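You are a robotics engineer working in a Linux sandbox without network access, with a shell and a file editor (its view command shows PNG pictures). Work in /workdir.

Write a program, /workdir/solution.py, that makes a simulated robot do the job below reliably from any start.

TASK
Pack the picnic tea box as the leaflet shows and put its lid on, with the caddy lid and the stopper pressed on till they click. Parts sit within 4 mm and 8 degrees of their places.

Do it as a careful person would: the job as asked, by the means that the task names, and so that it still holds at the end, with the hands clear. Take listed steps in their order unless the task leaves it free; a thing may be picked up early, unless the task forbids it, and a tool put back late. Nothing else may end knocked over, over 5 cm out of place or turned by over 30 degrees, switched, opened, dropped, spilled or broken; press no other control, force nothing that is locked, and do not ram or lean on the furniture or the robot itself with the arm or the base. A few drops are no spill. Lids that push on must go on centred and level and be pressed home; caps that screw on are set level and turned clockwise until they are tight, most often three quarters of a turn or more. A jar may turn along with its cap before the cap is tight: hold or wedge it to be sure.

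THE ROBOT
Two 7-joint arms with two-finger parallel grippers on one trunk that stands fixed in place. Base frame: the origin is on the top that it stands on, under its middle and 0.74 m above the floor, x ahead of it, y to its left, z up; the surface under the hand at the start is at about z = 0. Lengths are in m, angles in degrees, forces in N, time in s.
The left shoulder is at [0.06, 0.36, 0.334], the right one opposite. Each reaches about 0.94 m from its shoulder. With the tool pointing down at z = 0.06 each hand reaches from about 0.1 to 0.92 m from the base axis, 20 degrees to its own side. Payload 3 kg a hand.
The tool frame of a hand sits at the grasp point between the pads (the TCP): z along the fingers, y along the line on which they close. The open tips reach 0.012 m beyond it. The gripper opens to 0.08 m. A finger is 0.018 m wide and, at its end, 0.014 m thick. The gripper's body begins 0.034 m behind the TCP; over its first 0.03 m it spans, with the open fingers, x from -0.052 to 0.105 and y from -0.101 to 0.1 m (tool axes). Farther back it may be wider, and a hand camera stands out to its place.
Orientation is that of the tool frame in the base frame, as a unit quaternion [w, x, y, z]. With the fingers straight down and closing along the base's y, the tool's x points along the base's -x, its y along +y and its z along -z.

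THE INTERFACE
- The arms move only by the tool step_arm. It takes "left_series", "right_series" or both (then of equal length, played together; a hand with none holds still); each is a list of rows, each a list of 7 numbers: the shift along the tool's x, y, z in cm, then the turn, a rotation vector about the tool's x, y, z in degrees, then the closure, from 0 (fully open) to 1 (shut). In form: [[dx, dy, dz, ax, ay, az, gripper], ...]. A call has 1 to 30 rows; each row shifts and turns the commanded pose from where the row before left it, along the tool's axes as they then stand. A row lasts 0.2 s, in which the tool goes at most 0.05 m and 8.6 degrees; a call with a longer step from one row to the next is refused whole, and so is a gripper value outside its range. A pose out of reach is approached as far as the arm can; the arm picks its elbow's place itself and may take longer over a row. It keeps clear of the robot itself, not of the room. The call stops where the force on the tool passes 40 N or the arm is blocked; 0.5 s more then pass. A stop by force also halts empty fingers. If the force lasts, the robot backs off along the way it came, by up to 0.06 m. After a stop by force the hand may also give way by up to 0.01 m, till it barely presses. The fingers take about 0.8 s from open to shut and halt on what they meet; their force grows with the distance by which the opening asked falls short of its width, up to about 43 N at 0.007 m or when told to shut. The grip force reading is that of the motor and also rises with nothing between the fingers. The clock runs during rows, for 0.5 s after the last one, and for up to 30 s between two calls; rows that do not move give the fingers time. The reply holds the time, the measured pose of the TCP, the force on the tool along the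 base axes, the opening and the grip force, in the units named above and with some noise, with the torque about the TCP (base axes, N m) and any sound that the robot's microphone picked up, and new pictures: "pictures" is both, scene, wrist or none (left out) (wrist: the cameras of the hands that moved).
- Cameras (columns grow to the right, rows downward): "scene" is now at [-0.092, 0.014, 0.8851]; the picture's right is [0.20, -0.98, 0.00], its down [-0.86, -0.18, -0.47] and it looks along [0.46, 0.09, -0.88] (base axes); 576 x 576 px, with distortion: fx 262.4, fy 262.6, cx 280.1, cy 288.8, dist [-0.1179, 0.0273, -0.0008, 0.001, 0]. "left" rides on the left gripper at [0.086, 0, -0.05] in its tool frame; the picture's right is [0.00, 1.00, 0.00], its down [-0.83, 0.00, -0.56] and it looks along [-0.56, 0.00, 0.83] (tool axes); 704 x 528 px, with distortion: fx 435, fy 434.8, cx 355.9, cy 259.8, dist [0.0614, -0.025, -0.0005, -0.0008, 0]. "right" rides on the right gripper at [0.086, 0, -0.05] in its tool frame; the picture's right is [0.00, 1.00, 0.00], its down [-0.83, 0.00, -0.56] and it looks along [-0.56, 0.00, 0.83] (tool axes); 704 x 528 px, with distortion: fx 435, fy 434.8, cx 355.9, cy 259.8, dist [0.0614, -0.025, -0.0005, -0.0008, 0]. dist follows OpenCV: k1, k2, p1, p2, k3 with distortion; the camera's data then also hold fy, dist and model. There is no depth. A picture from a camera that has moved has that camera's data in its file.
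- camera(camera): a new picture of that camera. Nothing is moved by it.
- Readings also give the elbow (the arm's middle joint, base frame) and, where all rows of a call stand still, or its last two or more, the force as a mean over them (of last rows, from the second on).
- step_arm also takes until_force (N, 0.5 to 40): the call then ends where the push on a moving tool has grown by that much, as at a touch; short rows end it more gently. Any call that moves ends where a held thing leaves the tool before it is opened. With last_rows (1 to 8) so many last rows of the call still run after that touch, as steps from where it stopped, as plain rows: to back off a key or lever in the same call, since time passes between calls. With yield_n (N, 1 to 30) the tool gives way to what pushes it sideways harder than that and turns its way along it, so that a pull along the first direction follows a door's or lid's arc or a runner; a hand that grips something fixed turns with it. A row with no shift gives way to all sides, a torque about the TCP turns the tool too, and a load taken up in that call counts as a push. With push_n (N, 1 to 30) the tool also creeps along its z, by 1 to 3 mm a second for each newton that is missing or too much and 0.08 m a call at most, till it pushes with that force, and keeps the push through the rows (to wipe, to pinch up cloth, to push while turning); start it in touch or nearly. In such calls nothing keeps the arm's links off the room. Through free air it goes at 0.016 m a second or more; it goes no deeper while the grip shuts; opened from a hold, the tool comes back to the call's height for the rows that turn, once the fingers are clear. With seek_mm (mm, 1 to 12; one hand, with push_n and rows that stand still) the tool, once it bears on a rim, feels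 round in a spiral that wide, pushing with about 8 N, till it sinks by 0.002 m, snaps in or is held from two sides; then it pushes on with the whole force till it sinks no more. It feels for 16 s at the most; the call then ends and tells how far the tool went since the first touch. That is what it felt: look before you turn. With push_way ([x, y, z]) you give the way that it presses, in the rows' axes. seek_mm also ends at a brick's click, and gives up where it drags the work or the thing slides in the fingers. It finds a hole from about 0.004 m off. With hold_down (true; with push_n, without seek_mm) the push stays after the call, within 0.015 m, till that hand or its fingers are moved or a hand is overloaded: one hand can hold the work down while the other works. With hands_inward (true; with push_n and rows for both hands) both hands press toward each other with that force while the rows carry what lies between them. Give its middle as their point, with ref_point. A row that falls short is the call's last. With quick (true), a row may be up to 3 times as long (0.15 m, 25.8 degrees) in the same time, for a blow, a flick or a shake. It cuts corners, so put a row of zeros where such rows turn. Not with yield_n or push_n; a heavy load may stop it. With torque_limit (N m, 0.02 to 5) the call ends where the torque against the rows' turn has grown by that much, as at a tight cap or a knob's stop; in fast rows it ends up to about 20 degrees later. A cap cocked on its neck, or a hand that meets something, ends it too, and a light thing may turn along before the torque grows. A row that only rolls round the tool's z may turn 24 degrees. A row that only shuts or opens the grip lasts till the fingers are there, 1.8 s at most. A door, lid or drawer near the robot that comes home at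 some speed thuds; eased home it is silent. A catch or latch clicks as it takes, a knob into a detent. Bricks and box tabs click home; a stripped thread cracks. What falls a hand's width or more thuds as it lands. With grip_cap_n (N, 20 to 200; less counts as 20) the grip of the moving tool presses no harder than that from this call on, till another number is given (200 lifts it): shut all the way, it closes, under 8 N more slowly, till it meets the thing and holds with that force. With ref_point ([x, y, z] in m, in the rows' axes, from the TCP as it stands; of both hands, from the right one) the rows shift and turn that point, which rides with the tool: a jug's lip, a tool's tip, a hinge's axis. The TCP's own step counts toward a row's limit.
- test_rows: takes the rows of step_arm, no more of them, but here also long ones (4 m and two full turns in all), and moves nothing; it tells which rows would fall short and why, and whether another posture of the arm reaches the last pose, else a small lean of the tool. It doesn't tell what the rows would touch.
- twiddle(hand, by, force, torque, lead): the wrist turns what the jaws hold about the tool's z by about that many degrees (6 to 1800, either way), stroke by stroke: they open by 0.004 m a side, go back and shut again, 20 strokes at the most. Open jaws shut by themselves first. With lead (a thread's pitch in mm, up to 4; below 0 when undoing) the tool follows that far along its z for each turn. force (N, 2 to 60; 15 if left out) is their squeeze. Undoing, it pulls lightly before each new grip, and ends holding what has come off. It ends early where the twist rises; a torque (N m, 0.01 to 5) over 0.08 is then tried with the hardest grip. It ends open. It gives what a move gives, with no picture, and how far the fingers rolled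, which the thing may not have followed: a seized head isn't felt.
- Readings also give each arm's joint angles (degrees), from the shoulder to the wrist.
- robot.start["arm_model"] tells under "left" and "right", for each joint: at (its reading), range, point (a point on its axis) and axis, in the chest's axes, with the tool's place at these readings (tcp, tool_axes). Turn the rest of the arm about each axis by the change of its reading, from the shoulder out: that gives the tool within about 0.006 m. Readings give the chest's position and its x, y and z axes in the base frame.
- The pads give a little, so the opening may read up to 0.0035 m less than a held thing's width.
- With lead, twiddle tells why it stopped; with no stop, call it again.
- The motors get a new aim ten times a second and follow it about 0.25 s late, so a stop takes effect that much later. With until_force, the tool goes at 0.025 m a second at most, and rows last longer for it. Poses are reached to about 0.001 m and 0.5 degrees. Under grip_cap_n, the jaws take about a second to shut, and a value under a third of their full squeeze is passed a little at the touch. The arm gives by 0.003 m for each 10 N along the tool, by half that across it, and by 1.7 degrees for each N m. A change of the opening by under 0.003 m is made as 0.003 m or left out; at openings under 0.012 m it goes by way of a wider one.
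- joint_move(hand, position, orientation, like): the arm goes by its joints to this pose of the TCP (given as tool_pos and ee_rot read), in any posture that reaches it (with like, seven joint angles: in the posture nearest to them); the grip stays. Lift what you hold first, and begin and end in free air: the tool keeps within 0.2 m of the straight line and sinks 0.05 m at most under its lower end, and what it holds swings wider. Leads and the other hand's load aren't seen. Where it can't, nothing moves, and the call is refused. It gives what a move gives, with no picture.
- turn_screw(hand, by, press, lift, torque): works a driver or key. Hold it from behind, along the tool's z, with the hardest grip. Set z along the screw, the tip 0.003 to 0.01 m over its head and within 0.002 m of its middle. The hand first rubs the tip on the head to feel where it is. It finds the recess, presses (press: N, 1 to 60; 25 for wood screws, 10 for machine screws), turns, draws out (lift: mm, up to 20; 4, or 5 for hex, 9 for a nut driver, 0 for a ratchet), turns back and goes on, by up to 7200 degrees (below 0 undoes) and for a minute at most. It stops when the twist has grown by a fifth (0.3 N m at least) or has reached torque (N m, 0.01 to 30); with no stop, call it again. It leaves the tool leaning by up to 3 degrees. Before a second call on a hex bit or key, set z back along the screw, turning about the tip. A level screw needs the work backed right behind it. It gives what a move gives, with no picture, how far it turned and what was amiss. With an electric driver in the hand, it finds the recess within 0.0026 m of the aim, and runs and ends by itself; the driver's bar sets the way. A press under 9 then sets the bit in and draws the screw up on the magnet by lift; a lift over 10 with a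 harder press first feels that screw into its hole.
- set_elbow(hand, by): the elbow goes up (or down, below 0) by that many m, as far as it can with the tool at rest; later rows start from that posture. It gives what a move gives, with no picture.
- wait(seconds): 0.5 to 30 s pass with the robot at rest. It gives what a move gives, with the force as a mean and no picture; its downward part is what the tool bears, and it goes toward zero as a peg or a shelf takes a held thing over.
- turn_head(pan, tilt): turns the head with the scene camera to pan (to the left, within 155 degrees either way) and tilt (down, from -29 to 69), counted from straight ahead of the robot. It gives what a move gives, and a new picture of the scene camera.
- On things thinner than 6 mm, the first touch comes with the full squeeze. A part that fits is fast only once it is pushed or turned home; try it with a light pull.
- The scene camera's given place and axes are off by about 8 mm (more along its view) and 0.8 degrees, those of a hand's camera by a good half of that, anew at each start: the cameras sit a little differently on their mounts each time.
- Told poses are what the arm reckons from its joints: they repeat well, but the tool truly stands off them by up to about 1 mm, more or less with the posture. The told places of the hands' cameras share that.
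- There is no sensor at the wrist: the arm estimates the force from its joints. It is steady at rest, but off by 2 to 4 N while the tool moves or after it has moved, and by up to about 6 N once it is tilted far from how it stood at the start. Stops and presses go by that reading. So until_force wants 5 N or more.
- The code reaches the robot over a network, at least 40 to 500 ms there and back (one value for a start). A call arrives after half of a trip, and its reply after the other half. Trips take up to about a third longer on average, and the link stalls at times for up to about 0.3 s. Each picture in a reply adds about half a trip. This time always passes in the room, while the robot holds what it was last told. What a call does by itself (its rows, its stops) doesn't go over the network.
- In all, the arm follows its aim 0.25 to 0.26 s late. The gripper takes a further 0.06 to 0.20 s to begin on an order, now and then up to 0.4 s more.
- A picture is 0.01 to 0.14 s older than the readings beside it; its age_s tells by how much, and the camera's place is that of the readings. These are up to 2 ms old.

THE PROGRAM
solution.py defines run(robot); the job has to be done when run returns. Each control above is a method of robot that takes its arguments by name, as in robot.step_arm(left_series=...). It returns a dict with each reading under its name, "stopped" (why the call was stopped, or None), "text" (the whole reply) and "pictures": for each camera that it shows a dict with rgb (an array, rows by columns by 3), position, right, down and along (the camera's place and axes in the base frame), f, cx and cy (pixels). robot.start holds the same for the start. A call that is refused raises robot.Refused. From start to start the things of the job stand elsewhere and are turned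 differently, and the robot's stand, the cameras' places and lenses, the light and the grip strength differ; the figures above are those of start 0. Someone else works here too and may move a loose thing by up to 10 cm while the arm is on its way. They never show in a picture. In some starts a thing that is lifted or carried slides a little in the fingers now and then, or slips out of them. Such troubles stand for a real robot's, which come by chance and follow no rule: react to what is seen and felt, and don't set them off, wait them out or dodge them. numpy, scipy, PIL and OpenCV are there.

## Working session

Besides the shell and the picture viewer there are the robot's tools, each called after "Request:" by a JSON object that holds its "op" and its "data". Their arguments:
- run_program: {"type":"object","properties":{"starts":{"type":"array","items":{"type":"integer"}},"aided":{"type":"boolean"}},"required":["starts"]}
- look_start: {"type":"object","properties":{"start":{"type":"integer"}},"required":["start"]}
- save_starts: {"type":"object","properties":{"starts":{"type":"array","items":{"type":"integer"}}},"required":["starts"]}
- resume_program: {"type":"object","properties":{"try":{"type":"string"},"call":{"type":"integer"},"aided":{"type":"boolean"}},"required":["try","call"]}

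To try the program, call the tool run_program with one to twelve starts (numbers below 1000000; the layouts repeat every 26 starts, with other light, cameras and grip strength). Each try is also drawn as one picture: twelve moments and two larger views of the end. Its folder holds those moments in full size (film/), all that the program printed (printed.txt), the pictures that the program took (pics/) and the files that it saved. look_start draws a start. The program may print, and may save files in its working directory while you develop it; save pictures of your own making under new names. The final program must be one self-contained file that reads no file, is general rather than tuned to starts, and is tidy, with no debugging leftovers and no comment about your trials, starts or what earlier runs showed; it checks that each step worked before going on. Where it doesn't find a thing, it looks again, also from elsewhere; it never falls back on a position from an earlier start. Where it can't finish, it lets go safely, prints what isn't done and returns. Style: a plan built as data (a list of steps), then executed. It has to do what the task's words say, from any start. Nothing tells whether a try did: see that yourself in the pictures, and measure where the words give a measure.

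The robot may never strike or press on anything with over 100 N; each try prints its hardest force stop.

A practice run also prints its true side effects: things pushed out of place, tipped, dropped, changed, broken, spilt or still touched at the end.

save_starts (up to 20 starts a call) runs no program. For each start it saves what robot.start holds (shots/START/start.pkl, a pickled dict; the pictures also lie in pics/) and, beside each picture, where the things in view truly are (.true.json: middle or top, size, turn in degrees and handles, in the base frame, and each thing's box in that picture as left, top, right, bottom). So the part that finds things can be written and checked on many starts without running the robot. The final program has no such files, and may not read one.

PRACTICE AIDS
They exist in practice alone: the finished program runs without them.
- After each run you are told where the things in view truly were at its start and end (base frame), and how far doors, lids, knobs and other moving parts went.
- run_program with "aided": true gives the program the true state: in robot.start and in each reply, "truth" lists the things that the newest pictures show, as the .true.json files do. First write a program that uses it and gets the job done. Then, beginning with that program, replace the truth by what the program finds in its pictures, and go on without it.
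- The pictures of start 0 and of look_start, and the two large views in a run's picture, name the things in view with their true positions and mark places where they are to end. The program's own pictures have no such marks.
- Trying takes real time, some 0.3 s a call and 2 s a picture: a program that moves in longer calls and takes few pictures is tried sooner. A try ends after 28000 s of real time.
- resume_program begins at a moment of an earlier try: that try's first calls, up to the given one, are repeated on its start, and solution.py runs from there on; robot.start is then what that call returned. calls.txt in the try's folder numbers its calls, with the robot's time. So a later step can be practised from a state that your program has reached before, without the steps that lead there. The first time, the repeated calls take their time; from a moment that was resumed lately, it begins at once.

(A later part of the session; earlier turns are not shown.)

```bash
cd /workdir && ./lg 22_72 'STEP stopper' 'STEP scoop' | head -120
```

```text
=== STEP stopper 226 472s
 plan stopper right lean 24 to 66 score 6.9 (24, 0.0) 2s
233 pic stand True 0.98/125 mv [-0.9 -0.3] 
236 pic239 501s r 1 p [367.5 -532. 200.5] F [3. 1.1 0.5] w 29.0 g 0 
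 stopper True 0.95/108 mv [-0.7 -0.2] err [-0.1 -0.5 -0.5] tilt 90.0/90
240 503s r 8 p [366.3 -532.6 46.4] F [2.2 2.2 0.5] w 29.0 g 0 
242 pic still stopper True 0.88/61
243 506s r 7 uf8 p [366.9 -531.5 15.4] F [2.3 2.4 0.4] w 29.0 g 0 
244 508s r 1 p [366.9 -531.9 15.3] F [2.6 2.7 -0.3] w 15.7 g 32 
245 509s r 4 p [367. -531.8 26.7] F [1.8 0.9 0.4] w 15.7 g 32 
246 512s r 9 p [368.6 -531.3 200.6] F [3.7 0.4 -0.2] w 15.7 g 32 
248 517s r 1 p [321.5 -446.7 200.1] F [-0.7 0.4 -1.6] w 15.7 g 32 
249 523s r 29 uf8 p [321.3 -447. 57.2] F [-0.5 1.7 -1.7] w 15.7 g 32 
250 528s r 21 uf6 p [320.8 -447.4 31.3] F [0.9 2.7 -1.3] w 15.7 g 32 STOP r21: touch 
 LOWER stopper [0.3 0.3 0.6]
 INSERT stopper stand True [0.3 0.3 0.6]
 release stopper z 7.6 in box [395.9 -238.2 7.6]
251 529s r 1 p [320.9 -447.4 31.3] F [1. 2.4 -2.3] w 28.7 g 0 
252 530s r 4 p [320.8 -447.3 51.5] F [-0.2 1.5 -2.8] w 28.7 g 0 
253 532s r 8 p [321.1 -446.9 199.5] F [0.7 1.5 -3.3] w 28.7 g 0 
=== STEP stopper 253 532s
 plan stopper right lean 10 to 10 score 8.5 (0.0, 0.0) 2s
255 538s r 1 p [315. -445.6 200.3] F [1.1 -0.4 -0.7] w 28.7 g 0 
257 pic stand True 0.97/86 mv [-0.1 0.4] 
258 541s r 7 p [314.6 -446. 65.4] F [1.3 1.8 -2.7] w 28.7 g 0 
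260 pic still stand True 0.96/81
261 545s r 7 uf8 p [314.7 -444.9 32.4] F [1.7 2.5 0.5] w 28.7 g 0 
262 546s r 1 p [314.6 -444.9 32.3] F [1.8 2.5 0.6] w 15.7 g 32 
263 548s r 4 p [314.6 -444.5 44.9] F [2.9 2.4 -1.7] w 15.7 g 32 
264 550s r 8 p [313.2 -443.9 200.4] F [2. 2.4 -1.7] w 15.7 g 32 
267 pic box True 0.93/316 mv [-0.1 -0.3] err [-0.7 0.1 0. ] tilt 0.0/0 dyaw -0.2
 flask True 0.84/144 mv [-0.1 0.3] err [0.2 0.5 0.1] tilt 0.0/0
268 557s r 1 p [371.4 -50.4 199.8] F [1.9 1. -0.9] w 15.7 g 32 
269 561s r 20 uf8 p [371.1 -50.7 104.7] F [1.8 0.1 -0.9] w 15.7 g 32 
270 566s r 21 uf6 p [371.7 -50.4 78.4] F [1.9 1.8 -0.1] w 15.7 g 32 STOP r20: touch 
 LOWER stopper [1.1 -0.1 0.5]
 INSERT stopper flask True [1.1 -0.1 0.5]
271 568s r 8 uf14 p [371.8 -50. 78.4] F [3.2 -0.1 -0.5] w 15.7 g 32 STOP r7: touch 
 PRESS 14 False [374.3 -43.6 65.5]
 release stopper z 53.0 in box [55.9 -27.4 53. ]
272 569s r 1 p [370.8 -49.6 78.2] F [2.9 0.1 -0.8] w 28.7 g 0 
273 570s r 4 p [370.4 -50.7 97.5] F [2.3 -0.2 -2.2] w 28.7 g 0 
274 572s r 6 p [370.7 -51.1 200.6] F [3.9 2.3 -4.6] w 28.7 g 0 
275 573s r 1 p [370.7 -51. 200.5] F [4. 2.4 -4.4] w 0.0 g 25 
276 576s r 10 p [369.7 -57.1 107.3] F [2.7 0.5 -1. ] w 0.0 g 25 
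277 578s r 17 uf6 p [370.2 -56.6 95.8] F [2.1 2. -0.2] w 0.0 g 25 STOP r10: touch 
278 581s r 10 uf22 p [371.4 -54.5 94.4] F [0.3 -1.2 18.8] w 0.0 g 25 
 off [1.2 2.1 8.2] 0.6
279 582s r 2 p [370.3 -55.9 95.8] F [2. 1.1 0.6] w 0.0 g 25 
 off [-1.1 -1.4 -6.8] 0.4
 PRESS 22 False [372.8 -49.5 82.9]
280 585s r 13 uf32 p [371.9 -52.9 95.7] F [2.6 1.6 1.4] w 0.0 g 25 STOP r13: touch 
 PRESS 32 False [374.5 -46.3 82.9]
281 587s r 6 p [371.9 -53.7 199.3] F [1.9 0.9 -3. ] w 0.0 g 25 
!!! SETBACK Setback('the stopper did not click')
=== STEP stopper 281 587s
 plan stopper right lean 0 to 0 score 10.3 (0.0, 0.0) 1s
283 591s r 1 p [371.8 -51.3 200.2] F [2.6 1.7 -2.1] w 29.0 g 0 
285 pic stopper True 0.94/70 mv [1.1 1. ] err [0.2 0.5 -1. ] tilt 0.0/0
286 594s r 5 p [372. -50.9 111.7] F [2.7 1.2 -0.9] w 29.0 g 0 
288 pic still stopper True 0.85/96
289 598s r 8 uf8 p [372.1 -50.5 76.5] F [2.9 0.6 -1.2] w 29.0 g 0 
290 599s r 1 p [372. -50.5 76.5] F [3. 0.8 -1.3] w 15.7 g 32 
291 600s r 3 p [372.6 -50.6 88.4] F [3.3 1.1 -0.7] w 15.7 g 32 
292 602s r 6 p [371.5 -50.4 200.1] F [1.2 0.9 -1.2] w 15.7 g 32 
295 pic box True 0.94/332 mv [0.4 0. ] err [-0.3 0.2 0. ] tilt 0.0/0 dyaw -0.3
 flask True 0.91/145 mv [0.4 0.8] err [-0.1 0.3 0.1] tilt 0.0/0
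296 606s r 1 p [371.7 -51.4 199.8] F [1.7 0.9 -0.7] w 15.7 g 32 
297 611s r 20 uf8 p [371.2 -50.9 101.9] F [1.8 0.9 0.1] w 15.7 g 32 
298 615s r 21 uf6 p [371.7 -50.8 76.8] F [2. 0.8 -1.1] w 15.7 g 32 STOP r19: touch 
 LOWER stopper [-0.2 0. 0.3]
 INSERT stopper flask True [-0.2 0. 0.3]
299 617s r 8 uf14 p [371.6 -50.5 76.7] F [2.4 0.2 0.5] w 15.7 g 32 STOP r7: touch 
 PRESS 14 False [371.8 -50.3 65.2]
 release stopper z 52.7 in box [56.2 -27.9 52.7]
300 618s r 1 p [371.4 -50.8 76.3] F [2.2 0. -1.4] w 28.7 g 0 
301 620s r 4 p [371.2 -50.9 96. ] F [2.7 1.9 -0.7] w 28.7 g 0 
302 621s r 6 p [371.8 -51.2 200. ] F [1.5 3. -2.5] w 28.7 g 0 
303 623s r 1 p [371.8 -51.1 200. ] F [1.4 3. -2.5] w 0.0 g 25 
304 625s r 10 p [370.9 -51.2 104.7] F [0.9 0.4 -0.8] w 0.0 g 25 
305 628s r 17 uf6 p [371.3 -50.7 94.5] F [2.2 0.7 0.9] w 0.0 g 25 STOP r9: touch 
306 630s r 10 uf22 p [371.8 -50.3 93.2] F [-1.4 -0.7 19.8] w 0.0 g 25 heard: snap 
 off [0.5 0.4 8.3] 0.3
307 631s r 2 p [371.2 -50.8 93.4] F [0.3 1.8 1.4] w 0.0 g 25 
 off [-0.6 -0.5 -8.1] 0.3
 PRESS 22 True [371.4 -50.5 81.9]
308 633s r 6 p [371.3 -51.3 200.3] F [2.6 1.6 -1.6] w 0.0 g 25 
=== STEP tray 308 633s
 plan tray right lean 0 to 0 score 11.9 (0.0, 0.0) 1s
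311 pic box True 0.86/401 mv [-0.2 0.2] err [-0.5 0.4 0. ] tilt 0.0/0 dyaw -0.2
313 642s r 1 p [467.3 228.8 199.7] F [2.8 2.7 -1.3] w 22.9 g 0 
315 pic tray True 0.81/414 mv [-0.5 0.4] err [-0. -0.5 0. ] tilt 0.0/0 dyaw -0.2
316 646s r 7 p [467.6 229. 69.1] F [1.5 1.1 -1.8] w 22.9 g 0 
318 pic still tray False 0.00/200
319 649s r 7 p [467.7 228.8 200.6] F [2.6 1.4 -0.1] w 22.9 g 0 
321 651s r 1 p [467. 228.9 200. ] F [1.6 1.5 0.5] w 22.9 g 0 
323 pic tray False 0.04/414 mv [0. 0.] err [-88. 23.5 0. ] tilt 0.0/0 dyaw -0.2
!!! SETBACK Lost('the tray is not where it was')
333 pic accept tray 1.55 err [-0. -0.7 0. ] tilt 0.0/0 dyaw -0.1
336 pic accept tray 1.66 err [0.4 -0.4 0. ] tilt 0.0/0 dyaw -0.1
=== STEP tray 336 684s
 plan tray left lean 0 to 0 score 12.0 (0.0, 0.0) 2s
339 pic box True 0.83/441 mv [-0.1 -0.2] err [-0.6 0.2 0. ] tilt 0.0/0 dyaw -0.3
341 697s l 1 p [601.2 330.8 199.8] F [0.9 0. 0.9] w 22.9 g 0 
343 pic tray True 0.88/413 mv [0.3 0. ] err [0.7 -0.4 0. ] tilt 0.0/0 dyaw -0.1
344 701s l 7 p [600.8 329.9 68.6] F [0.2 0.1 0.8] w 22.9 g 0 
346 pic still tray True 0.60/200
347 705s l 8 uf8 p [602.3 330.3 32.6] F [-1. -0.9 1.9] w 22.9 g 0 
348 706s l 1 p [602.3 330.3 32.6] F [-1.2 -0.9 1.8] w 6.7 g 32 
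349 708s l 3 p [601.7 330.3 43.9] F [0.2 -0.9 -0.6] w 6.7 g 32 
350 710s l 8 p [601. 329.8 200.4] F [-0.2 0.4 -1.5] w 6.7 g 32 
353 714s l 1 p [435.7 38.2 199.7] F [-1.4 0.1 -0.8] w 6.7 g 32 
354 717s l 13 uf8 p [435.3 38.9 140.2] F [-0.3 -0.1 -0.9] w 6.7 g 32 
355 721s l 18 uf6 p [436.4 38.7 118.7] F [-0.5 -0.9 0.6] w 6.7 g 32 STOP r18: touch 
 LOWER tray [0.1 0.9 0.2]
 INSERT tray box True [0.1 0.9 0.2]
 release tray z 86.2 in box [0.1 0.9 86.2]
356 722s l 1 p [435.4 39. 118.7] F [-1.9 0. 0. ] w 22.6 g 0 
357 724s l 4 p [435.3 39.2 138.6] F [-0.2 -0.4 1.3] w 22.6 g 0 
358 725s l 4 p [435. 38.6 199.9] F [-1.8 0.6 -0.4] w 22.6 g 0 
```

```bash
cd /workdir && cat runs/022_start77/printed.txt; ./lg 22_77 'STEP stopper' 'STEP tray' | head -130 | cut -c1-170; cat src/b_shapes.py | sed -n 1,192p
```

```text
the bowl slipped out of the fingers
the stopper slipped out of the fingers
the stopper is nowhere to be seen
the stopper is nowhere to be seen
the stopper is nowhere to be seen
the stopper is nowhere to be seen
=== STEP stopper 234 505s
 plan stopper left lean 24 to 66 score 7.5 (24, 0.0) 2s
238 pic stand True 0.98/150 mv [0.9 -0.8] 
241 pic243 522s l 1 p [376.3 -295. 200.4] F [-0.6 1.1 -2.2] w 29.3 g 0 
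 stopper True 0.95/107 mv [0.5 -0.1] err [0.5 0.1 -0.5] tilt 90.0/90
244 524s l 8 p [374.9 -296. 46.5] F [-1.5 -0.2 -1.6] w 29.3 g 0 
246 pic still stopper False 0.27/73
247 528s l 8 p [375.5 -295.1 200.7] F [-1.8 -0.5 -3.8] w 29.3 g 0 
250 pic252 534s l 1 p [375.7 -295. 200. ] F [-0.9 -0.7 -2.2] w 29.3 g 0 
 stopper True 0.95/108 mv [0.5 -0.3] err [0.9 -0.2 -0.5] tilt 90.0/90
253 536s l 8 p [377.4 -295.8 47.2] F [-1.8 -0.8 -2.9] w 29.3 g 0 
254 538s l 7 uf8 p [377. -295.5 15.8] F [-0.7 -0.4 -1.4] w 29.3 g 0 
255 539s l 1 p [376.7 -295.5 15.8] F [-0.8 -0.4 -1.3] w 15.8 g 30 
256 540s l 3 p [376.6 -295.6 28.3] F [-0.1 0.2 -2.3] w 15.8 g 30 
257 543s l 9 p [376.1 -294.2 200. ] F [-1.2 -1.2 -3.3] w 15.8 g 30 
260 548s l 1 p [369.5 -389.6 200. ] F [-4. -0.9 -0.3] w 15.8 g 30 
261 554s l 29 uf8 p [369.4 -388.2 57.2] F [-3.3 -1.3 -1.3] w 15.8 g 30 
262 559s l 21 uf6 p [369.4 -389. 31.5] F [-4. -1.6 -1. ] w 15.8 g 30 STOP r21: touch 
 LOWER stopper [0.4 0.1 0.8]
 INSERT stopper stand True [0.4 0.1 0.8]
 release stopper z 7.8 in box [-419.4 22.5 7.8]
263 560s l 1 p [369.3 -389.1 31.5] F [-4.3 -1.4 -0.9] w 28.8 g 0 
264 562s l 5 p [369.3 -388.8 51.7] F [-4. 1.6 -0.7] w 28.8 g 0 
265 564s l 8 p [369.7 -389. 199.5] F [-3.3 0. -2.7] w 28.8 g 0 
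=== STEP stopper 265 564s
 plan stopper left lean 10 to 10 score 9.6 (0.0, 0.0) 1s
268 570s l 1 p [366.4 -394.9 200.4] F [-2.6 -0.7 -0.7] w 28.8 g 0 
270 pic stand True 0.96/82 mv [0.3 0.1] 
271 574s l 7 p [366.6 -394.4 65.5] F [-0.9 -0.5 -1. ] w 28.8 g 0 
273 pic still stand True 0.89/72
274 577s l 7 uf8 p [366. -395.4 33.3] F [-1.8 -1.1 -0.7] w 28.8 g 0 
275 578s l 1 p [366. -395.3 33.1] F [-1.7 -1.2 -0.9] w 16.1 g 30 
276 580s l 3 p [366. -395.7 45.2] F [-0.5 -1.1 -2.3] w 16.1 g 31 
277 581s l 8 p [365.5 -394.9 128.6] F [-1.4 0.2 -0.7] w 0.0 g 23 STOP r5: the held thing left the tool; the commanded pose is now the measured one 
!!! SETBACK Lost('the stopper slipped out of the fingers')
278 582s l 1 p [365.6 -395.2 128.7] F [-2.4 -0.2 -0.2] w 12.0 g 0 
279 584s l 4 p [365.8 -395.2 200.6] F [0. -1. -2.3] w 12.0 g 0 
289 pic accept stopper 0.93 err [305.2 125.2 -13.5] tilt 90.0/0
298 636s l 1 p [366.9 -349.4 199.8] F [-1.9 0.1 -1.6] w 9.6 g 0 
299 643s l 30 uf8 p [366.2 -349.2 52.6] F [-0.6 -1.7 -1.1] w 9.6 g 0 
300 644s l 5 uf8 p [366.8 -350.2 33.3] F [-2.8 -1.5 -1.1] w 9.6 g 0 
301 649s l 30 uf8 p [366.1 -380.8 33.6] F [-2.1 2. -0.2] w 9.6 g 1 left hand out of reach, approached as far as the arm can: row 19 (row 19: the arm is stretched; short b
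302 650s l 30 uf8 p [365.8 -380.9 33.8] F [-1.3 3.5 0.3] w 9.8 g 1 left hand out of reach, approached as far as the arm can: row 2 (row 2: the arm is stretched; short by 
 off [-0.2 59. 1.2] 0.2
303 652s l 9 p [365. -382.5 199.8] F [-2.4 -1.1 -1. ] w 9.6 g 0 
 WIPE True
314 pic accept stopper 0.92 err [305.3 123.6 -13.5] tilt 90.0/0
317 pic320 pic328 pic331 pic accept stopper 0.88 err [305.3 123.6 -13.5] tilt 90.0/0
334 pic337 pic346 pic349 pic352 pic355 pic accept stopper 1.01 err [-369.9 435.3 -13.5] tilt 90.0/0
359 pic accept stopper 0.72 err [-402.1 428.8 -13.5] tilt 90.0/0
!!! SETBACK Setback('the stopper is nowhere to be seen')
363 pic accept stopper 1.07 err [26.7 399.3 -13.5] tilt 90.0/0
366 pic accept stopper 0.45 err [35.9 394.6 -13.5] tilt 90.0/0
375 848s l 1 p [366.1 -350.3 199.9] F [-1.4 -1.6 0. ] w 9.6 g 0 
376 855s l 30 uf8 p [365.9 -349.8 53. ] F [-0.3 1. -1.1] w 9.6 g 0 
377 856s l 5 uf8 p [366.7 -349.6 32.4] F [-1.5 1.6 0.5] w 9.6 g 0 
378 861s l 30 uf8 p [365.4 -380.4 32.4] F [-2.1 1.6 -2.7] w 9.6 g 0 left hand out of reach, approached as far as the arm can: row 17 (row 17: the arm is stretched; short 
379 862s l 30 uf8 p [365.7 -380.9 33.3] F [-0.4 4.2 -1.7] w 9.8 g 1 left hand out of reach, approached as far as the arm can: row 4 (row 4: the arm is stretched; short by
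 off [-0.3 59. 0.7] 0.2
380 864s l 9 p [365.3 -382. 199.2] F [-2.2 0.5 -0.8] w 9.6 g 0 
 WIPE True
391 pic accept stopper 0.95 err [29. 399.5 -13.5] tilt 90.0/0
394 pic accept stopper 0.49 err [36.4 397.6 -13.5] tilt 90.0/0
398 pic401 pic409 pic412 pic accept stopper 0.87 err [299. 132.6 -13.5] tilt 90.0/0
415 pic418 pic427 pic430 pic433 pic436 pic accept stopper 1.06 err [-369.9 435.7 -13.5] tilt 90.0/0
440 pic accept stopper 0.58 err [-376. 437.1 -13.5] tilt 90.0/0
!!! SETBACK Setback('the stopper is nowhere to be seen')
444 pic accept stopper 0.90 err [305.9 124.6 -13.5] tilt 90.0/0
453 1063s l 1 p [366.1 -349.6 200.2] F [-0.8 2.6 -1.3] w 9.6 g 0 
454 1070s l 30 uf8 p [365.6 -349.7 53. ] F [-1.3 0.9 -1.2] w 9.6 g 0 
455 1071s l 5 uf8 p [366.4 -350.3 32.1] F [-0.3 -1. -0.7] w 9.6 g 0 
456 1075s l 30 uf8 p [365.9 -380.4 32.5] F [-0.5 0.5 -2. ] w 9.6 g 0 left hand out of reach, approached as far as the arm can: row 17 (row 17: the arm is stretched; short
457 1076s l 30 uf8 p [364.9 -380.2 32.8] F [0.3 0.3 -1. ] w 9.6 g 1 left hand out of reach, approached as far as the arm can: row 2 (row 2: the arm is stretched; short by
 off [-1.1 59.7 0.2] 0.0
458 1079s l 9 p [364.3 -380.4 200.1] F [-0.6 -1.7 0.5] w 9.6 g 0 
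 WIPE True
469 pic accept stopper 0.94 err [302.6 125.2 -13.5] tilt 90.0/0
472 pic475 pic483 pic486 pic accept stopper 0.88 err [302.4 125.2 -13.5] tilt 90.0/0
489 pic492 pic501 pic504 pic507 pic510 pic accept stopper 0.93 err [-373.8 353. -13.5] tilt 90.0/0
!!! SETBACK Setback('the stopper is nowhere to be seen')
513 pic accept stopper 0.92 err [300.1 133.1 -13.5] tilt 90.0/0
522 1259s l 1 p [366.6 -349.3 200.2] F [-0.5 0.1 -1. ] w 9.6 g 0 
523 1266s l 30 uf8 p [366.7 -349.2 53.5] F [0. -0.6 -0.6] w 9.6 g 0 
524 1268s l 5 uf8 p [366.2 -350. 32.6] F [-1. -1.6 -0.9] w 9.6 g 0 
525 1272s l 30 uf8 p [365.4 -380.4 32. ] F [-1. 0.6 -1.4] w 9.6 g 0 left hand out of reach, approached as far as the arm can: row 17 (row 17: the arm is stretched; short 
526 1273s l 30 uf8 p [364.8 -380.6 32.7] F [-0.6 2. -1.7] w 9.6 g 0 left hand out of reach, approached as far as the arm can: row 2 (row 2: the arm is stretched; short by
 off [-1.2 59.3 0.1] 0.1
527 1275s l 9 p [364.8 -381.1 200. ] F [-0.5 0.1 -1.6] w 9.6 g 0 
 WIPE True
538 pic accept stopper 0.93 err [305.3 126.4 -13.5] tilt 90.0/0
541 pic544 pic552 pic555 pic accept stopper 0.89 err [305.3 126.4 -13.5] tilt 90.0/0
558 pic561 pic570 pic573 pic576 pic579 pic accept stopper 1.16 err [-381.3 355.7 -13.5] tilt 90.0/0
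587 pic accept stopper 0.67 err [-375.7 353.2 -13.5] tilt 90.0/0
!!! SETBACK Setback('the stopper is nowhere to be seen')
596 pic accept stopper 0.93 err [307.6 126.5 -13.5] tilt 90.0/0
605 1487s l 1 p [365.8 -349.9 200. ] F [1.9 -0.2 -0.1] w 9.6 g 0 
606 1494s l 30 uf8 p [365.9 -349.6 52.7] F [-1.2 -1.6 -2.4] w 9.6 g 0 
607 1495s l 5 uf8 p [366.6 -350. 33. ] F [0.6 0. -1. ] w 9.6 g 0 
608 1499s l 30 uf8 p [365.6 -380. 33.7] F [-0.4 -1. -1.2] w 9.6 g 0 STOP r17: touch left hand out of reach, approached as far as the arm can: row 17 (row 17: the arm is s
609 1500s l 2 p [366.1 -349.8 31.8] F [-1.5 -0.5 -1.7] w 9.6 g 0 
610 1503s l 9 p [366.1 -349.3 199.7] F [-1. 1. -2.3] w 9.6 g 0 
 WIPE False
=== STEP stopper 610 1503s
 plan stopper left lean 10 to 10 score 9.6 (0.0, 0.0) 1s
612 1507s l 1 p [366.1 -394.6 199.4] F [-1.6 0.5 -0.5] w 28.6 g 0 
614 pic stand True 0.89/82 mv [-0.6 -0.2] 
615 1510s l 7 p [365.2 -396.3 67.3] F [-2.6 0.1 0.1] w 28.6 g 0 
617 pic still stand True 0.59/72
618 1514s l 7 uf8 p [365.4 -394.9 32.5] F [-3.3 -0.4 -2. ] w 28.6 g 0 
619 1515s l 1 p [365.4 -394.9 32.3] F [-3.3 -0.1 -2.1] w 15.8 g 30 
620 1516s l 4 p [365.8 -395.1 45.5] F [-0.4 -1.6 -1.3] w 15.8 g 30 
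621 1519s l 8 p [365.8 -394.9 199.1] F [-1.7 -1.8 -2.9] w 15.8 g 30 
625 pic box True 0.75/170 mv [0.3 -0.3] err [0.5 0.7 0. ] tilt 0.0/0 dyaw 0.1
 flask True 0.89/145 mv [-0.1 -0. ] err [1.1 0.4 0.1] tilt 0.0/0
626 1527s l 1 p [505.9 61.7 199.6] F [-0.6 -0.5 0. ] w 15.6 g 30 
627 1531s l 20 uf8 p [506.2 62. 104.4] F [-0.6 -0.7 -0.2] w 15.6 g 30 
628 1536s l 21 uf6 p [505.8 61.3 83.4] F [-2.8 0. -1.4] w 15.6 g 30 STOP r18: touch 
 LOWER stopper [-0.8 -0.8 5.4]
629 1542s l 30 uf16 p [505.4 61.1 83.2] F [1.2 0.6 5.4] w 15.6 g 30 
 JIGGLE [-0.4 -0.2 -0.2]
630 1544s l 7 uf6 p [505.7 60.9 83.3] F [0.1 -1.7 1.6] w 15.6 g 30 STOP r4: touch 
631 1550s l 30 uf16 p [506.6 61.2 83.1] F [-3. -1.5 7.4] w 15.6 g 30 
 JIGGLE [0.9 0.3 -0.2]
632 1552s l 7 uf6 p [506.5 61.4 83.2] F [0. -1.2 0.8] w 15.6 g 30 STOP r4: touch 
 INSERT stopper flask True [-0.1 -1.3 5.2]
633 1554s l 8 uf14 p [506.4 61. 83.2] F [2. -0.9 2. ] w 15.6 g 30 STOP r8: touch 
 PRESS 14 False [500.7 57. 70.3]
 release stopper z 57.7 in box [55.4 -28.1 57.7]
634 1555s l 1 p [506. 62. 82.2] F [1. -0.1 -1.8] w 28.6 g 0 
635 1557s l 5 p [505.4 61.9 102.2] F [-0.7 -1.4 -3.2] w 28.6 g 0 


# ---------------------------------------------------------------- the things and their shapes

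# What each material looks like from above, beside a table of the first colour.
COLOURS = {"table": (85, 59, 41), "wood": (195, 162, 122), "bamboo": (190, 155, 95), "tines": (112, 85, 48),
           "glaze": (145, 125, 98), "clay": (48, 30, 20), "brown": (125, 68, 33), "dark": (8, 6, 5),
           "handle": (64, 36, 25), "purple": (30, 15, 28), "recess": (70, 48, 30), "red": (122, 19, 15),
           "green": (92, 125, 52), "blue": (72, 90, 115), "white": (245, 235, 232),
           "pad": (42, 40, 42), "plate": (235, 235, 235), "shank": (200, 200, 200)}
MATERIALS = list(COLOURS)
OF_THE_HAND = MATERIALS.index("pad")


class Loft:
    """A body with a round or many-sided section, stretched along its x by twice `stretch` (mm).

    Its profile has rows (radius, height, material from here on), in mm, and runs from the middle
    of the underside up the outside to the middle of the top or of the hollow.
    """

    def __init__(self, profile, sides=36, stretch=0.0, at=np.eye(4)):
        self.profile = np.array([row[:2] for row in profile]) * MM
        self.sides, self.stretch, self.at = sides, stretch * MM, at
        angles = (np.arange(sides) + 0.5) * 2 * np.pi / sides
        ways = np.stack([np.cos(angles), np.sin(angles), 0 * angles], 1) / np.cos(np.pi / sides)
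        rings = carry(at, [r * ways + np.sign(ways) * [self.stretch, 0, 0] + z * UP for r, z in self.profile])
        after = np.roll(rings, -1, 1)
        self.quads = np.stack([rings[:-1], after[:-1], after[1:], rings[1:]], 2).reshape(-1, 4, 3)
        self.spacing = np.clip(np.linalg.norm(np.ptp(rings, axis=(0, 1))) / 20, 2 * MM, 5 * MM)
        bands = list(accumulate(profile[:-1], lambda last, row: row[2] if row[2:] else last, initial=""))
        self.materials = np.repeat([MATERIALS.index(name) for name in bands[1:]], sides)
        faces = np.arange(len(self.quads)).reshape(-1, sides)
        self.edges = [(self.quads[a, 2], self.quads[a, corner], a, b)
                      for corner, own, next_to in ((1, faces, np.roll(faces, -1, 1)), (3, faces[:-1], faces[1:]))
                      for a, b in zip(own.ravel(), next_to.ravel())]

    def gap(self, points):
        """The points' distances from the body, below zero inside it."""
        x, y, z = carry(inverse(self.at), points).T
        radius = np.maximum(np.abs(x) - self.stretch, np.abs(y)) if self.sides == 4 else np.hypot(x, y)
        r, z = radius[:, None] - self.profile[:-1, 0], z[:, None] - self.profile[:-1, 1]
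        dr, dz = np.diff(self.profile, axis=0).T
        share = np.clip((r * dr + z * dz) / (dr * dr + dz * dz), 0, 1)
        crossings = ((z > 0) != (z > dz)) & ((r * dz - z * dr) * dz < 0)
        return np.hypot(r - share * dr, z - share * dz).min(1) * np.where(crossings.sum(1) % 2, -1, 1)


def slab(length, width, foot, top, material, at=np.eye(4)):
    return Loft([(0, foot, material), (width / 2, foot), (width / 2, top), (0, top)], 4, (length - width) / 2, at)


def spot(x, y, z, radius, material):
    return Loft([(radius, z, material), (radius, z + 0.1), (0, z + 0.1)], at=shift(x * MM, y * MM))


class Thing:
    """A rigid thing with its lofts, its pose (the last one, while it is not known) and what rides on it.

    It looks the same when it is turned about its z by any of `spins`, and can rest at any of `tilts`.
    Gaps to it count from `berth` outside it.
    """
    FAR = 0.05

    def __init__(self, name, *lofts, spins=(0,), tilts=(0,), pose=None):
        self.name, self.lofts, self.spins, self.tilts = name, lofts, turn("z", np.array(spins, float)), tilts
        self.pose, self.known, self.berth = pose, pose is not None, 0.0
        self.holder, self.riders = None, []
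        self.quads = np.vstack([loft.quads for loft in lofts])
        self.materials = np.hstack([loft.materials for loft in lofts])
        self.normals = unit(np.cross(self.quads[:, 2] - self.quads[:, 0], self.quads[:, 3] - self.quads[:, 1]))
        firsts = accumulate((len(loft.quads) for loft in lofts), initial=0)
        marks = [(a + (b - a) * (k + 0.5) / count, unit(b - a), (first + face, first + neighbour))
                 for loft, first in zip(lofts, firsts) for a, b, face, neighbour in loft.edges
                 for count in [int(np.ceil(np.linalg.norm(b - a) / loft.spacing))] for k in range(count)]
        self.points, self.tangents, self.sides = map(np.array, zip(*marks))
        self.low, self.high = self.quads.min((0, 1)), self.quads.max((0, 1))
        self.middle, self.size = (self.low + self.high) / 2, np.linalg.norm(self.high - self.low)

    def __str__(self):
        return self.name

    @property
    def centre(self):
        return carry(self.pose, [self.middle])[0]

    @property
    def upright(self):
        return self.pose[2, 2] > 0.9

    @property
    def spins_freely(self):
        return abs(self.pose[2, 2]) > 0.9 and len(self.spins) == len(ROUND)

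    @property
    def upright_spins(self):
        """Those of its spins that turn it about the vertical."""
        return self.spins if self.upright or self.spins_freely else self.spins[:1]

    def heights(self, pose):
        """The heights of its lowest and highest points at a pose."""
        heights = carry(pose, self.points)[:, 2]
        return heights.min(), heights.max()

    def at(self, pose):
        """A stand-in for it at another pose."""
        twin = copy(self)
        twin.pose = pose
        return twin

    def move(self, pose, known=True):
        for rider in self.riders:
            rider.move(pose @ inverse(self.pose) @ rider.pose, known)
        self.pose, self.known = pose, known

    def ride(self, holder):
        """From now on it moves with a holder, or with none."""
        if self.holder:
            self.holder.riders.remove(self)
        if holder:
            holder.riders.append(self)
        self.holder = holder

    def rests(self, tilts):
        """Its poses on the table at the given tilts, in steps of yaw, with its middle over the origin."""
        poses = [turn("z", yaw) @ turn("y", tilt) @ shift(*-self.middle) for tilt in tilts
                 for yaw in range(0, 360 if tilt % 180 else 360 // len(self.spins), 10 if self.size > 0.16 else 30)]
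        return [shift(z=-self.heights(pose)[0]) @ pose for pose in poses]

    def balls(self, pose):
        """Balls that roughly cover it at a pose."""
        cells = np.unique(np.round(carry(pose, self.points) / 0.012), axis=0)
        return np.hstack([cells * 0.012, np.full((len(cells), 1), 0.006)])

    def gap(self, balls):
        """The least gap to a set of balls (or to each of a stack of sets), FAR at most."""
        points, radii = carry(inverse(self.pose), balls[..., :3]), balls[..., 3] + self.berth
        near = (np.abs(points - self.middle) - self.high + self.middle).max(-1) < radii + self.FAR
        gaps = np.full(radii.shape, self.FAR)
        gaps[near] = np.min([loft.gap(points[near]) for loft in self.lofts], axis=0) - radii[near]
        return gaps.min(-1)


def gap_to(things, balls):
    return np.min([thing.gap(balls) for thing in things], axis=0)


ROUND, BOTH_WAYS = range(0, 360, 15), (0, 180)
BOX_FLOOR = 7
BOWL_SEAT, TUBE_SEAT, FLASK_SEAT = (-40, 0), (58, 31), (58, -29)


def catalogue():
    """All that stands on the table, each with its origin in the middle of its underside."""
    along_x = shift(0, 0, 7.5 * MM) @ turn("y", 90)
    plug = [(0, 0, "wood"), (62, 0), (62, 6), (70, 6)]
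    things = [
        Thing("box", Loft([(0, 0, "wood"), (70, 0), (70, 92), (63, 92), (63, 14, "purple"), (0, 14)], 4, 32.5),
              spot(*BOWL_SEAT, 14, 24, "recess"), spot(*TUBE_SEAT, 14, 20, "recess"),
              spot(*FLASK_SEAT, 14, 21, "recess")),
        Thing("lid", Loft(plug + [(70, 14), (0, 14)], 4, 32.5), slab(79, 13, 14, 33.6, "handle"), spins=BOTH_WAYS),
        Thing("tray", Loft(plug + [(70, 38), (63, 38), (63, 10), (0, 10)], 4, 32.5),
              *[slab(13.6, 8, 10, 20, "purple", shift(x * MM, y * MM) @ turn("z", 90))
                for x, y in product((-60, 60), (-15, 15))], spins=BOTH_WAYS),
        Thing("bowl", Loft([(0, 0, "clay"), (24.5, 0), (24.5, 6), (36, 11), (44.5, 21), (49, 35), (50.6, 56.5),
                            (49, 58.5, "glaze"), (47.5, 57.5), (46.7, 55), (45.5, 38), (41, 24), (34, 17), (23, 16),
                            (0, 16)]), spins=ROUND),
        Thing("scoop case", Loft([(0, -80, "bamboo"), (7.6, -80), (7.6, -47, "purple"), (7.6, -43, "bamboo"),
                                  (7.6, 43, "purple"), (7.6, 47, "bamboo"), (7.6, 80), (0, 80)], 8, at=along_x),
              spins=BOTH_WAYS),
        Thing("stand", slab(44, 44, 0, 18, "wood"), spot(0, 0, 18, 6.5, "dark"), spins=range(0, 360, 90)),
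        Thing("caddy", Loft([(0, 0, "red"), (19, 0), (22, 5.5), (23.2, 31), (22, 33), (20, 33.8, "dark"), (20, 40.3),
                             (18, 44), (17.2, 41, "green"), (0, 41)]), spins=ROUND, tilts=(0, 90, 180)),
        Thing("caddy lid", Loft([(0, 0, "red"), (23, 0), (23, 10), (21.1, 17), (0, 18.7)]), spins=ROUND),
        Thing("flask", Loft([(0, 0, "blue"), (18.3, 0), (19.5, 8), (20.9, 29.5), (17.9, 38.8), (10.5, 43.5),
                             (10.5, 56.3), (7.3, 56.3), (6.3, 54.2, "dark"), (6, 40), (0, 40)]),
              spins=ROUND, tilts=(0, 90)),
        Thing("whisk", Loft([(0, 0, "tines"), (13, 0), (15, 7), (15, 18), (10.2, 35.6, "clay"), (10.2, 39),
                             (8.6, 39.5, "bamboo"), (8.6, 73), (7.8, 74.5), (0, 74.5)]), spins=ROUND, tilts=(0, 97)),
        Thing("tube", Loft([(0, 0, "brown"), (20.2, 0), (20.2, 58.4, "table"), (18.1, 58.4, "dark"), (18.1, 3),
                            (0, 3)]), spins=ROUND, tilts=(0, 90, 180)),
        Thing("stopper", Loft([(0, 0, "bamboo"), (4, 0), (5.7, 2), (5.7, 11), (8.5, 11), (8.5, 14.6, "red"),
                               (8.5, 16.4, "bamboo"), (8.5, 26), (6, 29), (0, 29)]), spins=ROUND, tilts=(90,)),
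        Thing("leaflet", slab(420, 297, -4, 0, "white", turn("x", 64) @ shift(0, 0.1485)))]
    return {thing.name: thing for thing in things}


def fixtures():
    """The wall behind the table and the mast of the head."""
    return [Thing("wall", slab(2400, 100, 0, 1200, "table"), pose=shift(0.79) @ turn("z", 90)),
            Thing("mast", slab(150, 80, 0, 160, "pad"), pose=shift(-0.06)),
            Thing("pole", slab(100, 100, 0, 1000, "pad"), pose=shift(-0.09))]
```

```bash
cd /workdir && ./lg 22_68 'STEP flask' 'STEP stopper' 330 | head -60; grep -n "refus\|Refus" runs/022_start68/log.txt | head -8 | cut -c1-400
```

```text
=== STEP flask 290 609s
 plan flask None 4s
!!! SETBACK Setback('no hand can get at the place of the flask')
=== STEP flask 290 609s
 plan flask right lean 10 to 10 score 8.4 (0.0, 0.0) 1s
297 635s r 1 p [355. -223.1 200. ] F [-0.4 0.8 -0.7] w 31.7 g 0 
299 pic flask True 0.89/138 mv [-0. 0.3] err [0.9 -0.2 0.1] tilt 0.0/0
300 639s r 6 p [355.8 -221.9 86.9] F [2. 0.9 -1. ] w 31.7 g 0 
302 pic still flask True 0.86/129
303 642s r 6 uf8 p [354.9 -221.8 57.1] F [0.3 1.1 -0.8] w 31.7 g 0 
304 644s r 1 p [354.8 -221.8 57. ] F [0.2 1. -0.8] w 20.2 g 29 
305 645s r 4 p [354.8 -222.1 69.1] F [-1.1 0.3 -2.4] w 20.2 g 29 
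306 647s r 7 p [354.3 -222.5 199.4] F [-0.6 0.3 -1.6] w 20.2 g 29 
309 pic box True 0.68/205 mv [0.2 0.4] err [0.3 0.7 0. ] tilt 0.0/0 dyaw -0.0
310 654s r 1 p [124.8 155. 199.8] F [0.3 -0.6 -0.9] w 20.0 g 29 
311 659s r 23 uf8 p [125.2 155.5 85.9] F [-1.2 -0.6 -0.3] w 20.0 g 29 
312 663s r 18 uf6 p [125.3 154.8 64.3] F [-1.6 0.8 0.9] w 20.0 g 29 STOP r17: touch 
 LOWER flask [-1.1 0.2 0.2]
 INSERT flask box True [-1.1 0.2 0.2]
 release flask z 7.2 in box [57.3 -28.1 7.2]
313 664s r 1 p [125.3 154.8 64.3] F [-1.8 1.3 0.2] w 32.1 g 0 
314 666s r 5 p [125.3 154.6 83.9] F [0.6 2.1 -2. ] w 32.1 g 0 
315 668s r 6 p [125.2 154.3 199.9] F [0.2 0.2 -1. ] w 32.1 g 0 
318 pic box True 0.80/298 mv [-0.2 -0.1] err [0.1 0.6 0. ] tilt 0.0/0 dyaw -0.2
 EXAMINE flask level 0.86 mv 1.2 0.85/141 xy 2.2 dz 0.4 seat err [-0.7 1.7 0.1] tilt 0.0/0
```

```bash
cd /workdir && cat src/c_chain.py; cat runs/022_start70/printed.txt; grep -n "body" runs/022_start70/log.txt | head -8 | cut -c1-400
```

```text
# ---------------------------------------------------------------- the arms' geometry

LINKS = [turn("x", tip) @ shift(a, 0, d) for a, d, tip in
         [(0, 0, 0), (0, 0, -90), (0, 0.316, 90), (0.0825, 0, 90), (-0.0825, 0.384, -90), (0, 0, 90),
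          (0.088, 0, 90)]]
TOOL = shift(0, 0, 0.207) @ turn("z", 180)

# Balls (x, y, z, radius; mm) that cover links 1 to 6, each in its link's frame.
LINK_BALLS = [np.array(balls) * MM for balls in (
    [(0, 0, -120, 60), (0, -40, -70, 55), (0, -30, 0, 60), (0, -80, 0, 58)],
    [(0, 0, 30, 60), (0, 0, 80, 58), (0, -70, 40, 55), (0, -120, 0, 60), (0, -170, 0, 60)],
    [(0, 0, -100, 60), (40, 30, -40, 58), (80, 60, 0, 55), (80, 20, 0, 55)],
    [(0, 0, 20, 55), (0, 0, 60, 55), (-45, 40, 30, 58), (-80, 100, 0, 58)],
    [(0, 0, -220, 58), (0, 40, -180, 48), (0, 80, -130, 32), (0, 90, -80, 32), (0, 85, 0, 48), (0, 35, 0, 50)],
    [(0, 0, 5, 50), (45, 10, 0, 50), (88, 35, 0, 48), (88, -15, 0, 48)])]
UPPER_ARM, FOREARM, WRIST = slice(0, 9), slice(15, 20), slice(20, None)

# The gripper's body, the case on its back and its camera, in the tool frame.
PALM_BALLS = MM * np.array(
    [(x, y, -42, 8) for x in (-13, 13) for y in np.linspace(-94, 94, 15)]
    + [(x, y, -78, 20) for x in (-11, 11) for y in np.linspace(-84, 84, 7)]
    + [(-44, y, z, 9) for y in (-22, 0, 22) for z in (-55, -75)]
    + [(0, 0, -125, 47), (0, 65, -115, 30), (0, -65, -115, 30), (96, 0, -66, 21), (60, 0, -83, 12)])


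def finger_balls(opening):
    finger = MM * np.array([(-4, 7, 7, 5), (4, 7, 7, 5), (0, 7, -2, 9), (0, 15, -22, 11)])
    finger[:, 1] += opening / 2
    return np.vstack([finger, finger * [1, -1, 1, 1]])


def hand_balls(opening):
    return np.vstack([PALM_BALLS, finger_balls(opening)])


def placed_balls(pose, balls):
    centres = carry(pose, balls[:, :3])
    return np.concatenate([centres, np.broadcast_to(balls[:, 3:], centres.shape[:-1] + (1,))], -1)


def gap_between(balls, others):
    """The least gap between two sets of balls."""
    a, b = balls[..., :3], others[..., :3]
    squares = (a * a).sum(-1)[..., None] + (b * b).sum(-1)[..., None, :] - 2 * a @ b.swapaxes(-1, -2)
    return (np.sqrt(np.maximum(squares, 0)) - balls[..., 3:] - others[..., None, :, 3]).min((-1, -2))


class Chain:
    """Kinematics of one arm. Its joint vectors count alike for both arms; readings are mirrored."""

    def __init__(self, model, chest):
        self.side = np.sign(model["axis"][0][2])
        self.shoulder = np.add(chest, model["point"][0])
        self.signs = np.array([self.side, 1, self.side, -1, self.side, -1, self.side])
        self.zeros = np.array([0, 0, 0, 0, 0, 180.0, 0])
        self.low, self.high = np.sort(self.joints(np.transpose(model["range"])), axis=0)
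        self.foot = Thing("foot", Loft([(0, 0, "white"), (74, 0), (74, 70), (62, 80), (62, 200), (0, 200)], 16),
                          slab(180, 140, 0, 110, "white", shift(-0.085) @ turn("z", 90)),
                          slab(200, 170, 0, 20, "white", shift(-0.07) @ turn("z", 90)),
                          pose=shift(*self.shoulder[:2]))

    def joints(self, readings):
        return np.radians(self.signs * readings + self.zeros)

    def readings(self, joints):
        return (np.degrees(joints) - self.zeros) * self.signs

    def frames(self, joints):
        """The frames of the seven links and of the tool."""
        frames = [shift(*self.shoulder)]
        for k, link in enumerate(LINKS):
            frames.append(frames[-1] @ link @ turn("z", np.degrees(joints[..., k])))
        return np.stack(frames[1:] + [frames[-1] @ TOOL], -3)

    def tool(self, joints):
        return self.frames(joints)[..., 7, :, :]

    def balls(self, joints):
        frames = self.frames(joints)
        return np.concatenate([placed_balls(frames[..., k, :, :], balls) for k, balls in enumerate(LINK_BALLS)], -2)

    def slack(self, joints):
        """Degrees left to the nearest joint's end."""
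        return np.degrees(np.minimum(joints - self.low, self.high - joints).min(-1))

    def follow(self, poses, joints, rounds=8, keep_elbow=False):
        """Joint vectors for a stack of poses, close to the given ones, and which of them fit."""
        joints = joints.copy()
        for _ in range(rounds):
            frames = self.frames(joints)
            tool, axes = frames[:, 7], frames[:, :7, :3, 2]
            spin = rotation_vector(poses[:, :3, :3] @ tool[:, :3, :3].swapaxes(1, 2))
            error = np.hstack([poses[:, :3, 3] - tool[:, :3, 3], 0.3 * spin])
            rates = np.dstack([np.cross(axes, tool[:, None, :3, 3] - frames[:, :7, :3, 3]), 0.3 * axes])
            if keep_elbow:
                rates[:, 2] = 0
            step = (rates @ np.linalg.solve(rates.swapaxes(1, 2) @ rates + 1e-4 * np.eye(6), error[..., None]))[..., 0]
            joints += step / np.maximum(np.abs(step).max(1, keepdims=True) / 0.4, 1)
            joints[:, 3] = np.clip(joints[:, 3], -3.3, -0.5)
        return joints, np.linalg.norm(error, axis=1) < 0.5 * MM

    def reach(self, poses, elbow):
        """Joint vectors with the elbow up and swung aside by the given angles, and which of them fit."""
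        way = poses[:, :3, 2]
        wrist = poses[:, :3, 3] - 0.207 * way - self.shoulder
        outward = unit(wrist * [1, 1, 0])
        across = np.cross(UP, outward)
        offset = unit(np.cross(way, across))
        wrist -= 0.088 * offset
        span = np.clip(np.linalg.norm(wrist, axis=1), 0.2, 0.7)  # The first guess solves shoulder, elbow and wrist.
        slant = np.arctan2((wrist * outward).sum(1), wrist[:, 2])
        lift = slant - np.arccos((span ** 2 - 0.0476) / (0.6532 * span)) - 0.255
        bend = np.arccos((0.261 - span ** 2) / 0.2566) - 3.608
        pitch = np.arctan2((way * outward).sum(1), -way[:, 2])
        roll = np.arctan2((poses[:, :3, 1] * offset).sum(1), -(poses[:, :3, 0] * offset).sum(1))
        guess = np.stack([np.radians(heading(outward)) - elbow * np.cos(lift), lift, elbow, bend, 0 * bend,
                          np.minimum(lift - bend + pitch, 3.0), roll], 1)
        joints, fits = self.follow(poses, guess, 16, keep_elbow=True)
        middle = (self.low + self.high) / 2
        return (joints - middle + np.pi) % (2 * np.pi) - np.pi + middle, fits
the left hand fell short
the left hand fell short
the stopper is not where it was
163:134 331s step l 6  p [  99.7 -141.1  199.5] F [-0.7  1.3  0.5] w 17.4 g 0  left hand out of reach, approached as far as the arm can: row 1 (row 1: the arm would meet the robot's body; short by 0.018 m and 0.0 degrees) 
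165:135 332s step l 6  p [  99.7 -141.1  199.5] F [-0.8  1.3  0.5] w 17.4 g 0  left hand out of reach, approached as far as the arm can: row 1 (row 1: the arm would meet the robot's body; short by 0.019 m and 0.0 degrees) 
183:148 365s step l 6  p [ 101.3 -140.7  200. ] F [-1.4  1.3  1. ] w 17.4 g 0  left hand out of reach, approached as far as the arm can: row 1 (row 1: the arm would meet the robot's body; short by 0.019 m and 0.0 degrees) 
185:149 366s step l 6  p [ 101.3 -140.7  200. ] F [-1.3  1.3  1.1] w 17.4 g 0  left hand out of reach, approached as far as the arm can: row 1 (row 1: the arm would meet the robot's body; short by 0.019 m and 0.0 degrees) 
```

```bash
cd /workdir && grep -n "plan \|body\|SETBACK\|STEP" runs/022_start68/log.txt | cut -c1-260 | sed -n 1,60p
```

```text
55:=== STEP bowl 47 122s
56:   plan bowl right lean 2 to 2 score 10.8 (0.0, 0.0)  2s
90:=== STEP caddy 74 209s
91:   plan caddy left lean 10 to 10 score 7.6 (0.0, 0.0)  2s
127:=== STEP caddy lid 105 278s
128:   plan caddy lid right lean 0 to 0 score 9.4 (0.0, 0.0)  1s
148:!!! SETBACK Lost('the caddy lid is not where it was')
161:=== STEP caddy lid 136 345s
162:   plan caddy lid left lean 10 to 10 score 7.9 (0.0, 0.0)  3s
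169:143 358s step l 1  p [  75.2 -125.1  198.9] F [0.4 0.2 1.6] w 56.3 g 0  left hand out of reach, approached as far as the arm can: row 1 (row 1: the arm would meet the robot's body; short by 0.007 m and 3.0 degrees) 
171:144 359s step l 1  p [  75.4 -126.   198.9] F [0.3 0.5 1.5] w 56.3 g 0  left hand out of reach, approached as far as the arm can: row 1 (row 1: the arm would meet the robot's body; short by 0.006 m and 2.0 degrees) 
173:!!! SETBACK Setback('the left hand fell short')
174:=== STEP caddy lid 144 359s
175:   plan caddy lid left lean 10 to 10 score 7.6 (0.0, 0.0)  3s
196:165 380s step l 1  p [  76.7 -133.6  207.5] F [-0.4 -0.1  1.9] w 56.3 g 0  left hand out of reach, approached as far as the arm can: row 1 (row 1: the arm would meet the robot's body; short by 0.008 m and 1.0 degrees) 
198:166 381s step l 1  p [  76.7 -133.6  207.5] F [-0.5 -0.1  1.8] w 56.3 g 0  left hand out of reach, approached as far as the arm can: row 1 (row 1: the arm would meet the robot's body; short by 0.008 m and 1.0 degrees) 
200:!!! SETBACK Setback('the left hand fell short')
201:=== STEP caddy lid 166 381s
202:   plan caddy lid left lean 10 to 10 score 7.5 (0.0, 0.0)  3s
209:173 390s step l 1  p [  76.6 -133.   205.3] F [-0.3 -1.8  0.5] w 56.3 g 0  left hand out of reach, approached as far as the arm can: row 1 (row 1: the arm would meet the robot's body; short by 0.006 m and 1.0 degrees) 
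211:174 391s step l 1  p [  76.6 -133.   205.3] F [-0.3 -1.7  0.6] w 56.3 g 0  left hand out of reach, approached as far as the arm can: row 1 (row 1: the arm would meet the robot's body; short by 0.006 m and 1.0 degrees) 
213:!!! SETBACK Setback('the left hand fell short')
214:=== STEP caddy lid 174 391s
215:   plan caddy lid left lean 10 to 10 score 7.5 (0.0, 0.0)  4s
229:188 407s step l 1  p [  79.2 -133.9  206.7] F [ 0.9 -2.4  1.3] w 56.3 g 0  left hand out of reach, approached as far as the arm can: row 1 (row 1: the arm would meet the robot's body; short by 0.008 m and 3.0 degrees) 
231:189 408s step l 1  p [  79.2 -133.9  206.7] F [ 0.9 -2.5  1.3] w 56.3 g 0  left hand out of reach, approached as far as the arm can: row 1 (row 1: the arm would meet the robot's body; short by 0.008 m and 3.0 degrees) 
233:!!! SETBACK Setback('the left hand fell short')
234:=== STEP caddy lid 189 408s
235:   plan caddy lid left lean 10 to 10 score 7.9 (0.0, 0.0)  5s
249:203 425s step l 1  p [  76.1 -133.3  205.5] F [-1.6 -0.5  0.9] w 56.3 g 0  left hand out of reach, approached as far as the arm can: row 1 (row 1: the arm would meet the robot's body; short by 0.006 m and 1.0 degrees) 
251:204 426s step l 1  p [  76.2 -133.2  204.5] F [-1.6 -0.5  1.3] w 56.3 g 0  left hand out of reach, approached as far as the arm can: row 1 (row 1: the arm would meet the robot's body; short by 0.005 m and 1.0 degrees) 
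253:!!! SETBACK Setback('the left hand fell short')
254:=== STEP caddy lid 204 426s
255:   plan caddy lid left lean 20 to 20 score 7.6 (0.0, 0.0)  5s
285:=== STEP tube 228 477s
286:   plan tube right lean 0 to 0 score 10.6 (0.0, 0.0)  2s
320:=== STEP whisk 257 536s
321:   plan whisk left lean 20 to 20 score 8.8 (0.0, 0.0)  2s
361:=== STEP flask 290 609s
362:   plan flask None 4s
363:!!! SETBACK Setback('no hand can get at the place of the flask')
364:=== STEP flask 290 609s
365:   plan flask right lean 10 to 10 score 8.4 (0.0, 0.0)  1s
398:=== STEP stopper 318 671s
399:   plan stopper left lean 24 to 66 score 7.2 (24, 0.0)  2s
434:=== STEP stopper 349 743s
435:   plan stopper right lean 10 to 10 score 8.0 (0.0, 0.0)  4s
478:=== STEP tray 383 818s
479:   plan tray right lean 0 to 0 score 11.6 (0.0, 0.0)  2s
508:=== STEP scoop case 408 868s
509:   plan scoop case right lean 10 to 10 score 9.8 (0, 0.0)  3s
537:=== STEP lid 431 909s
538:   plan lid left lean 45 to 45 score 7.9 (0, 0.0)  9s
```

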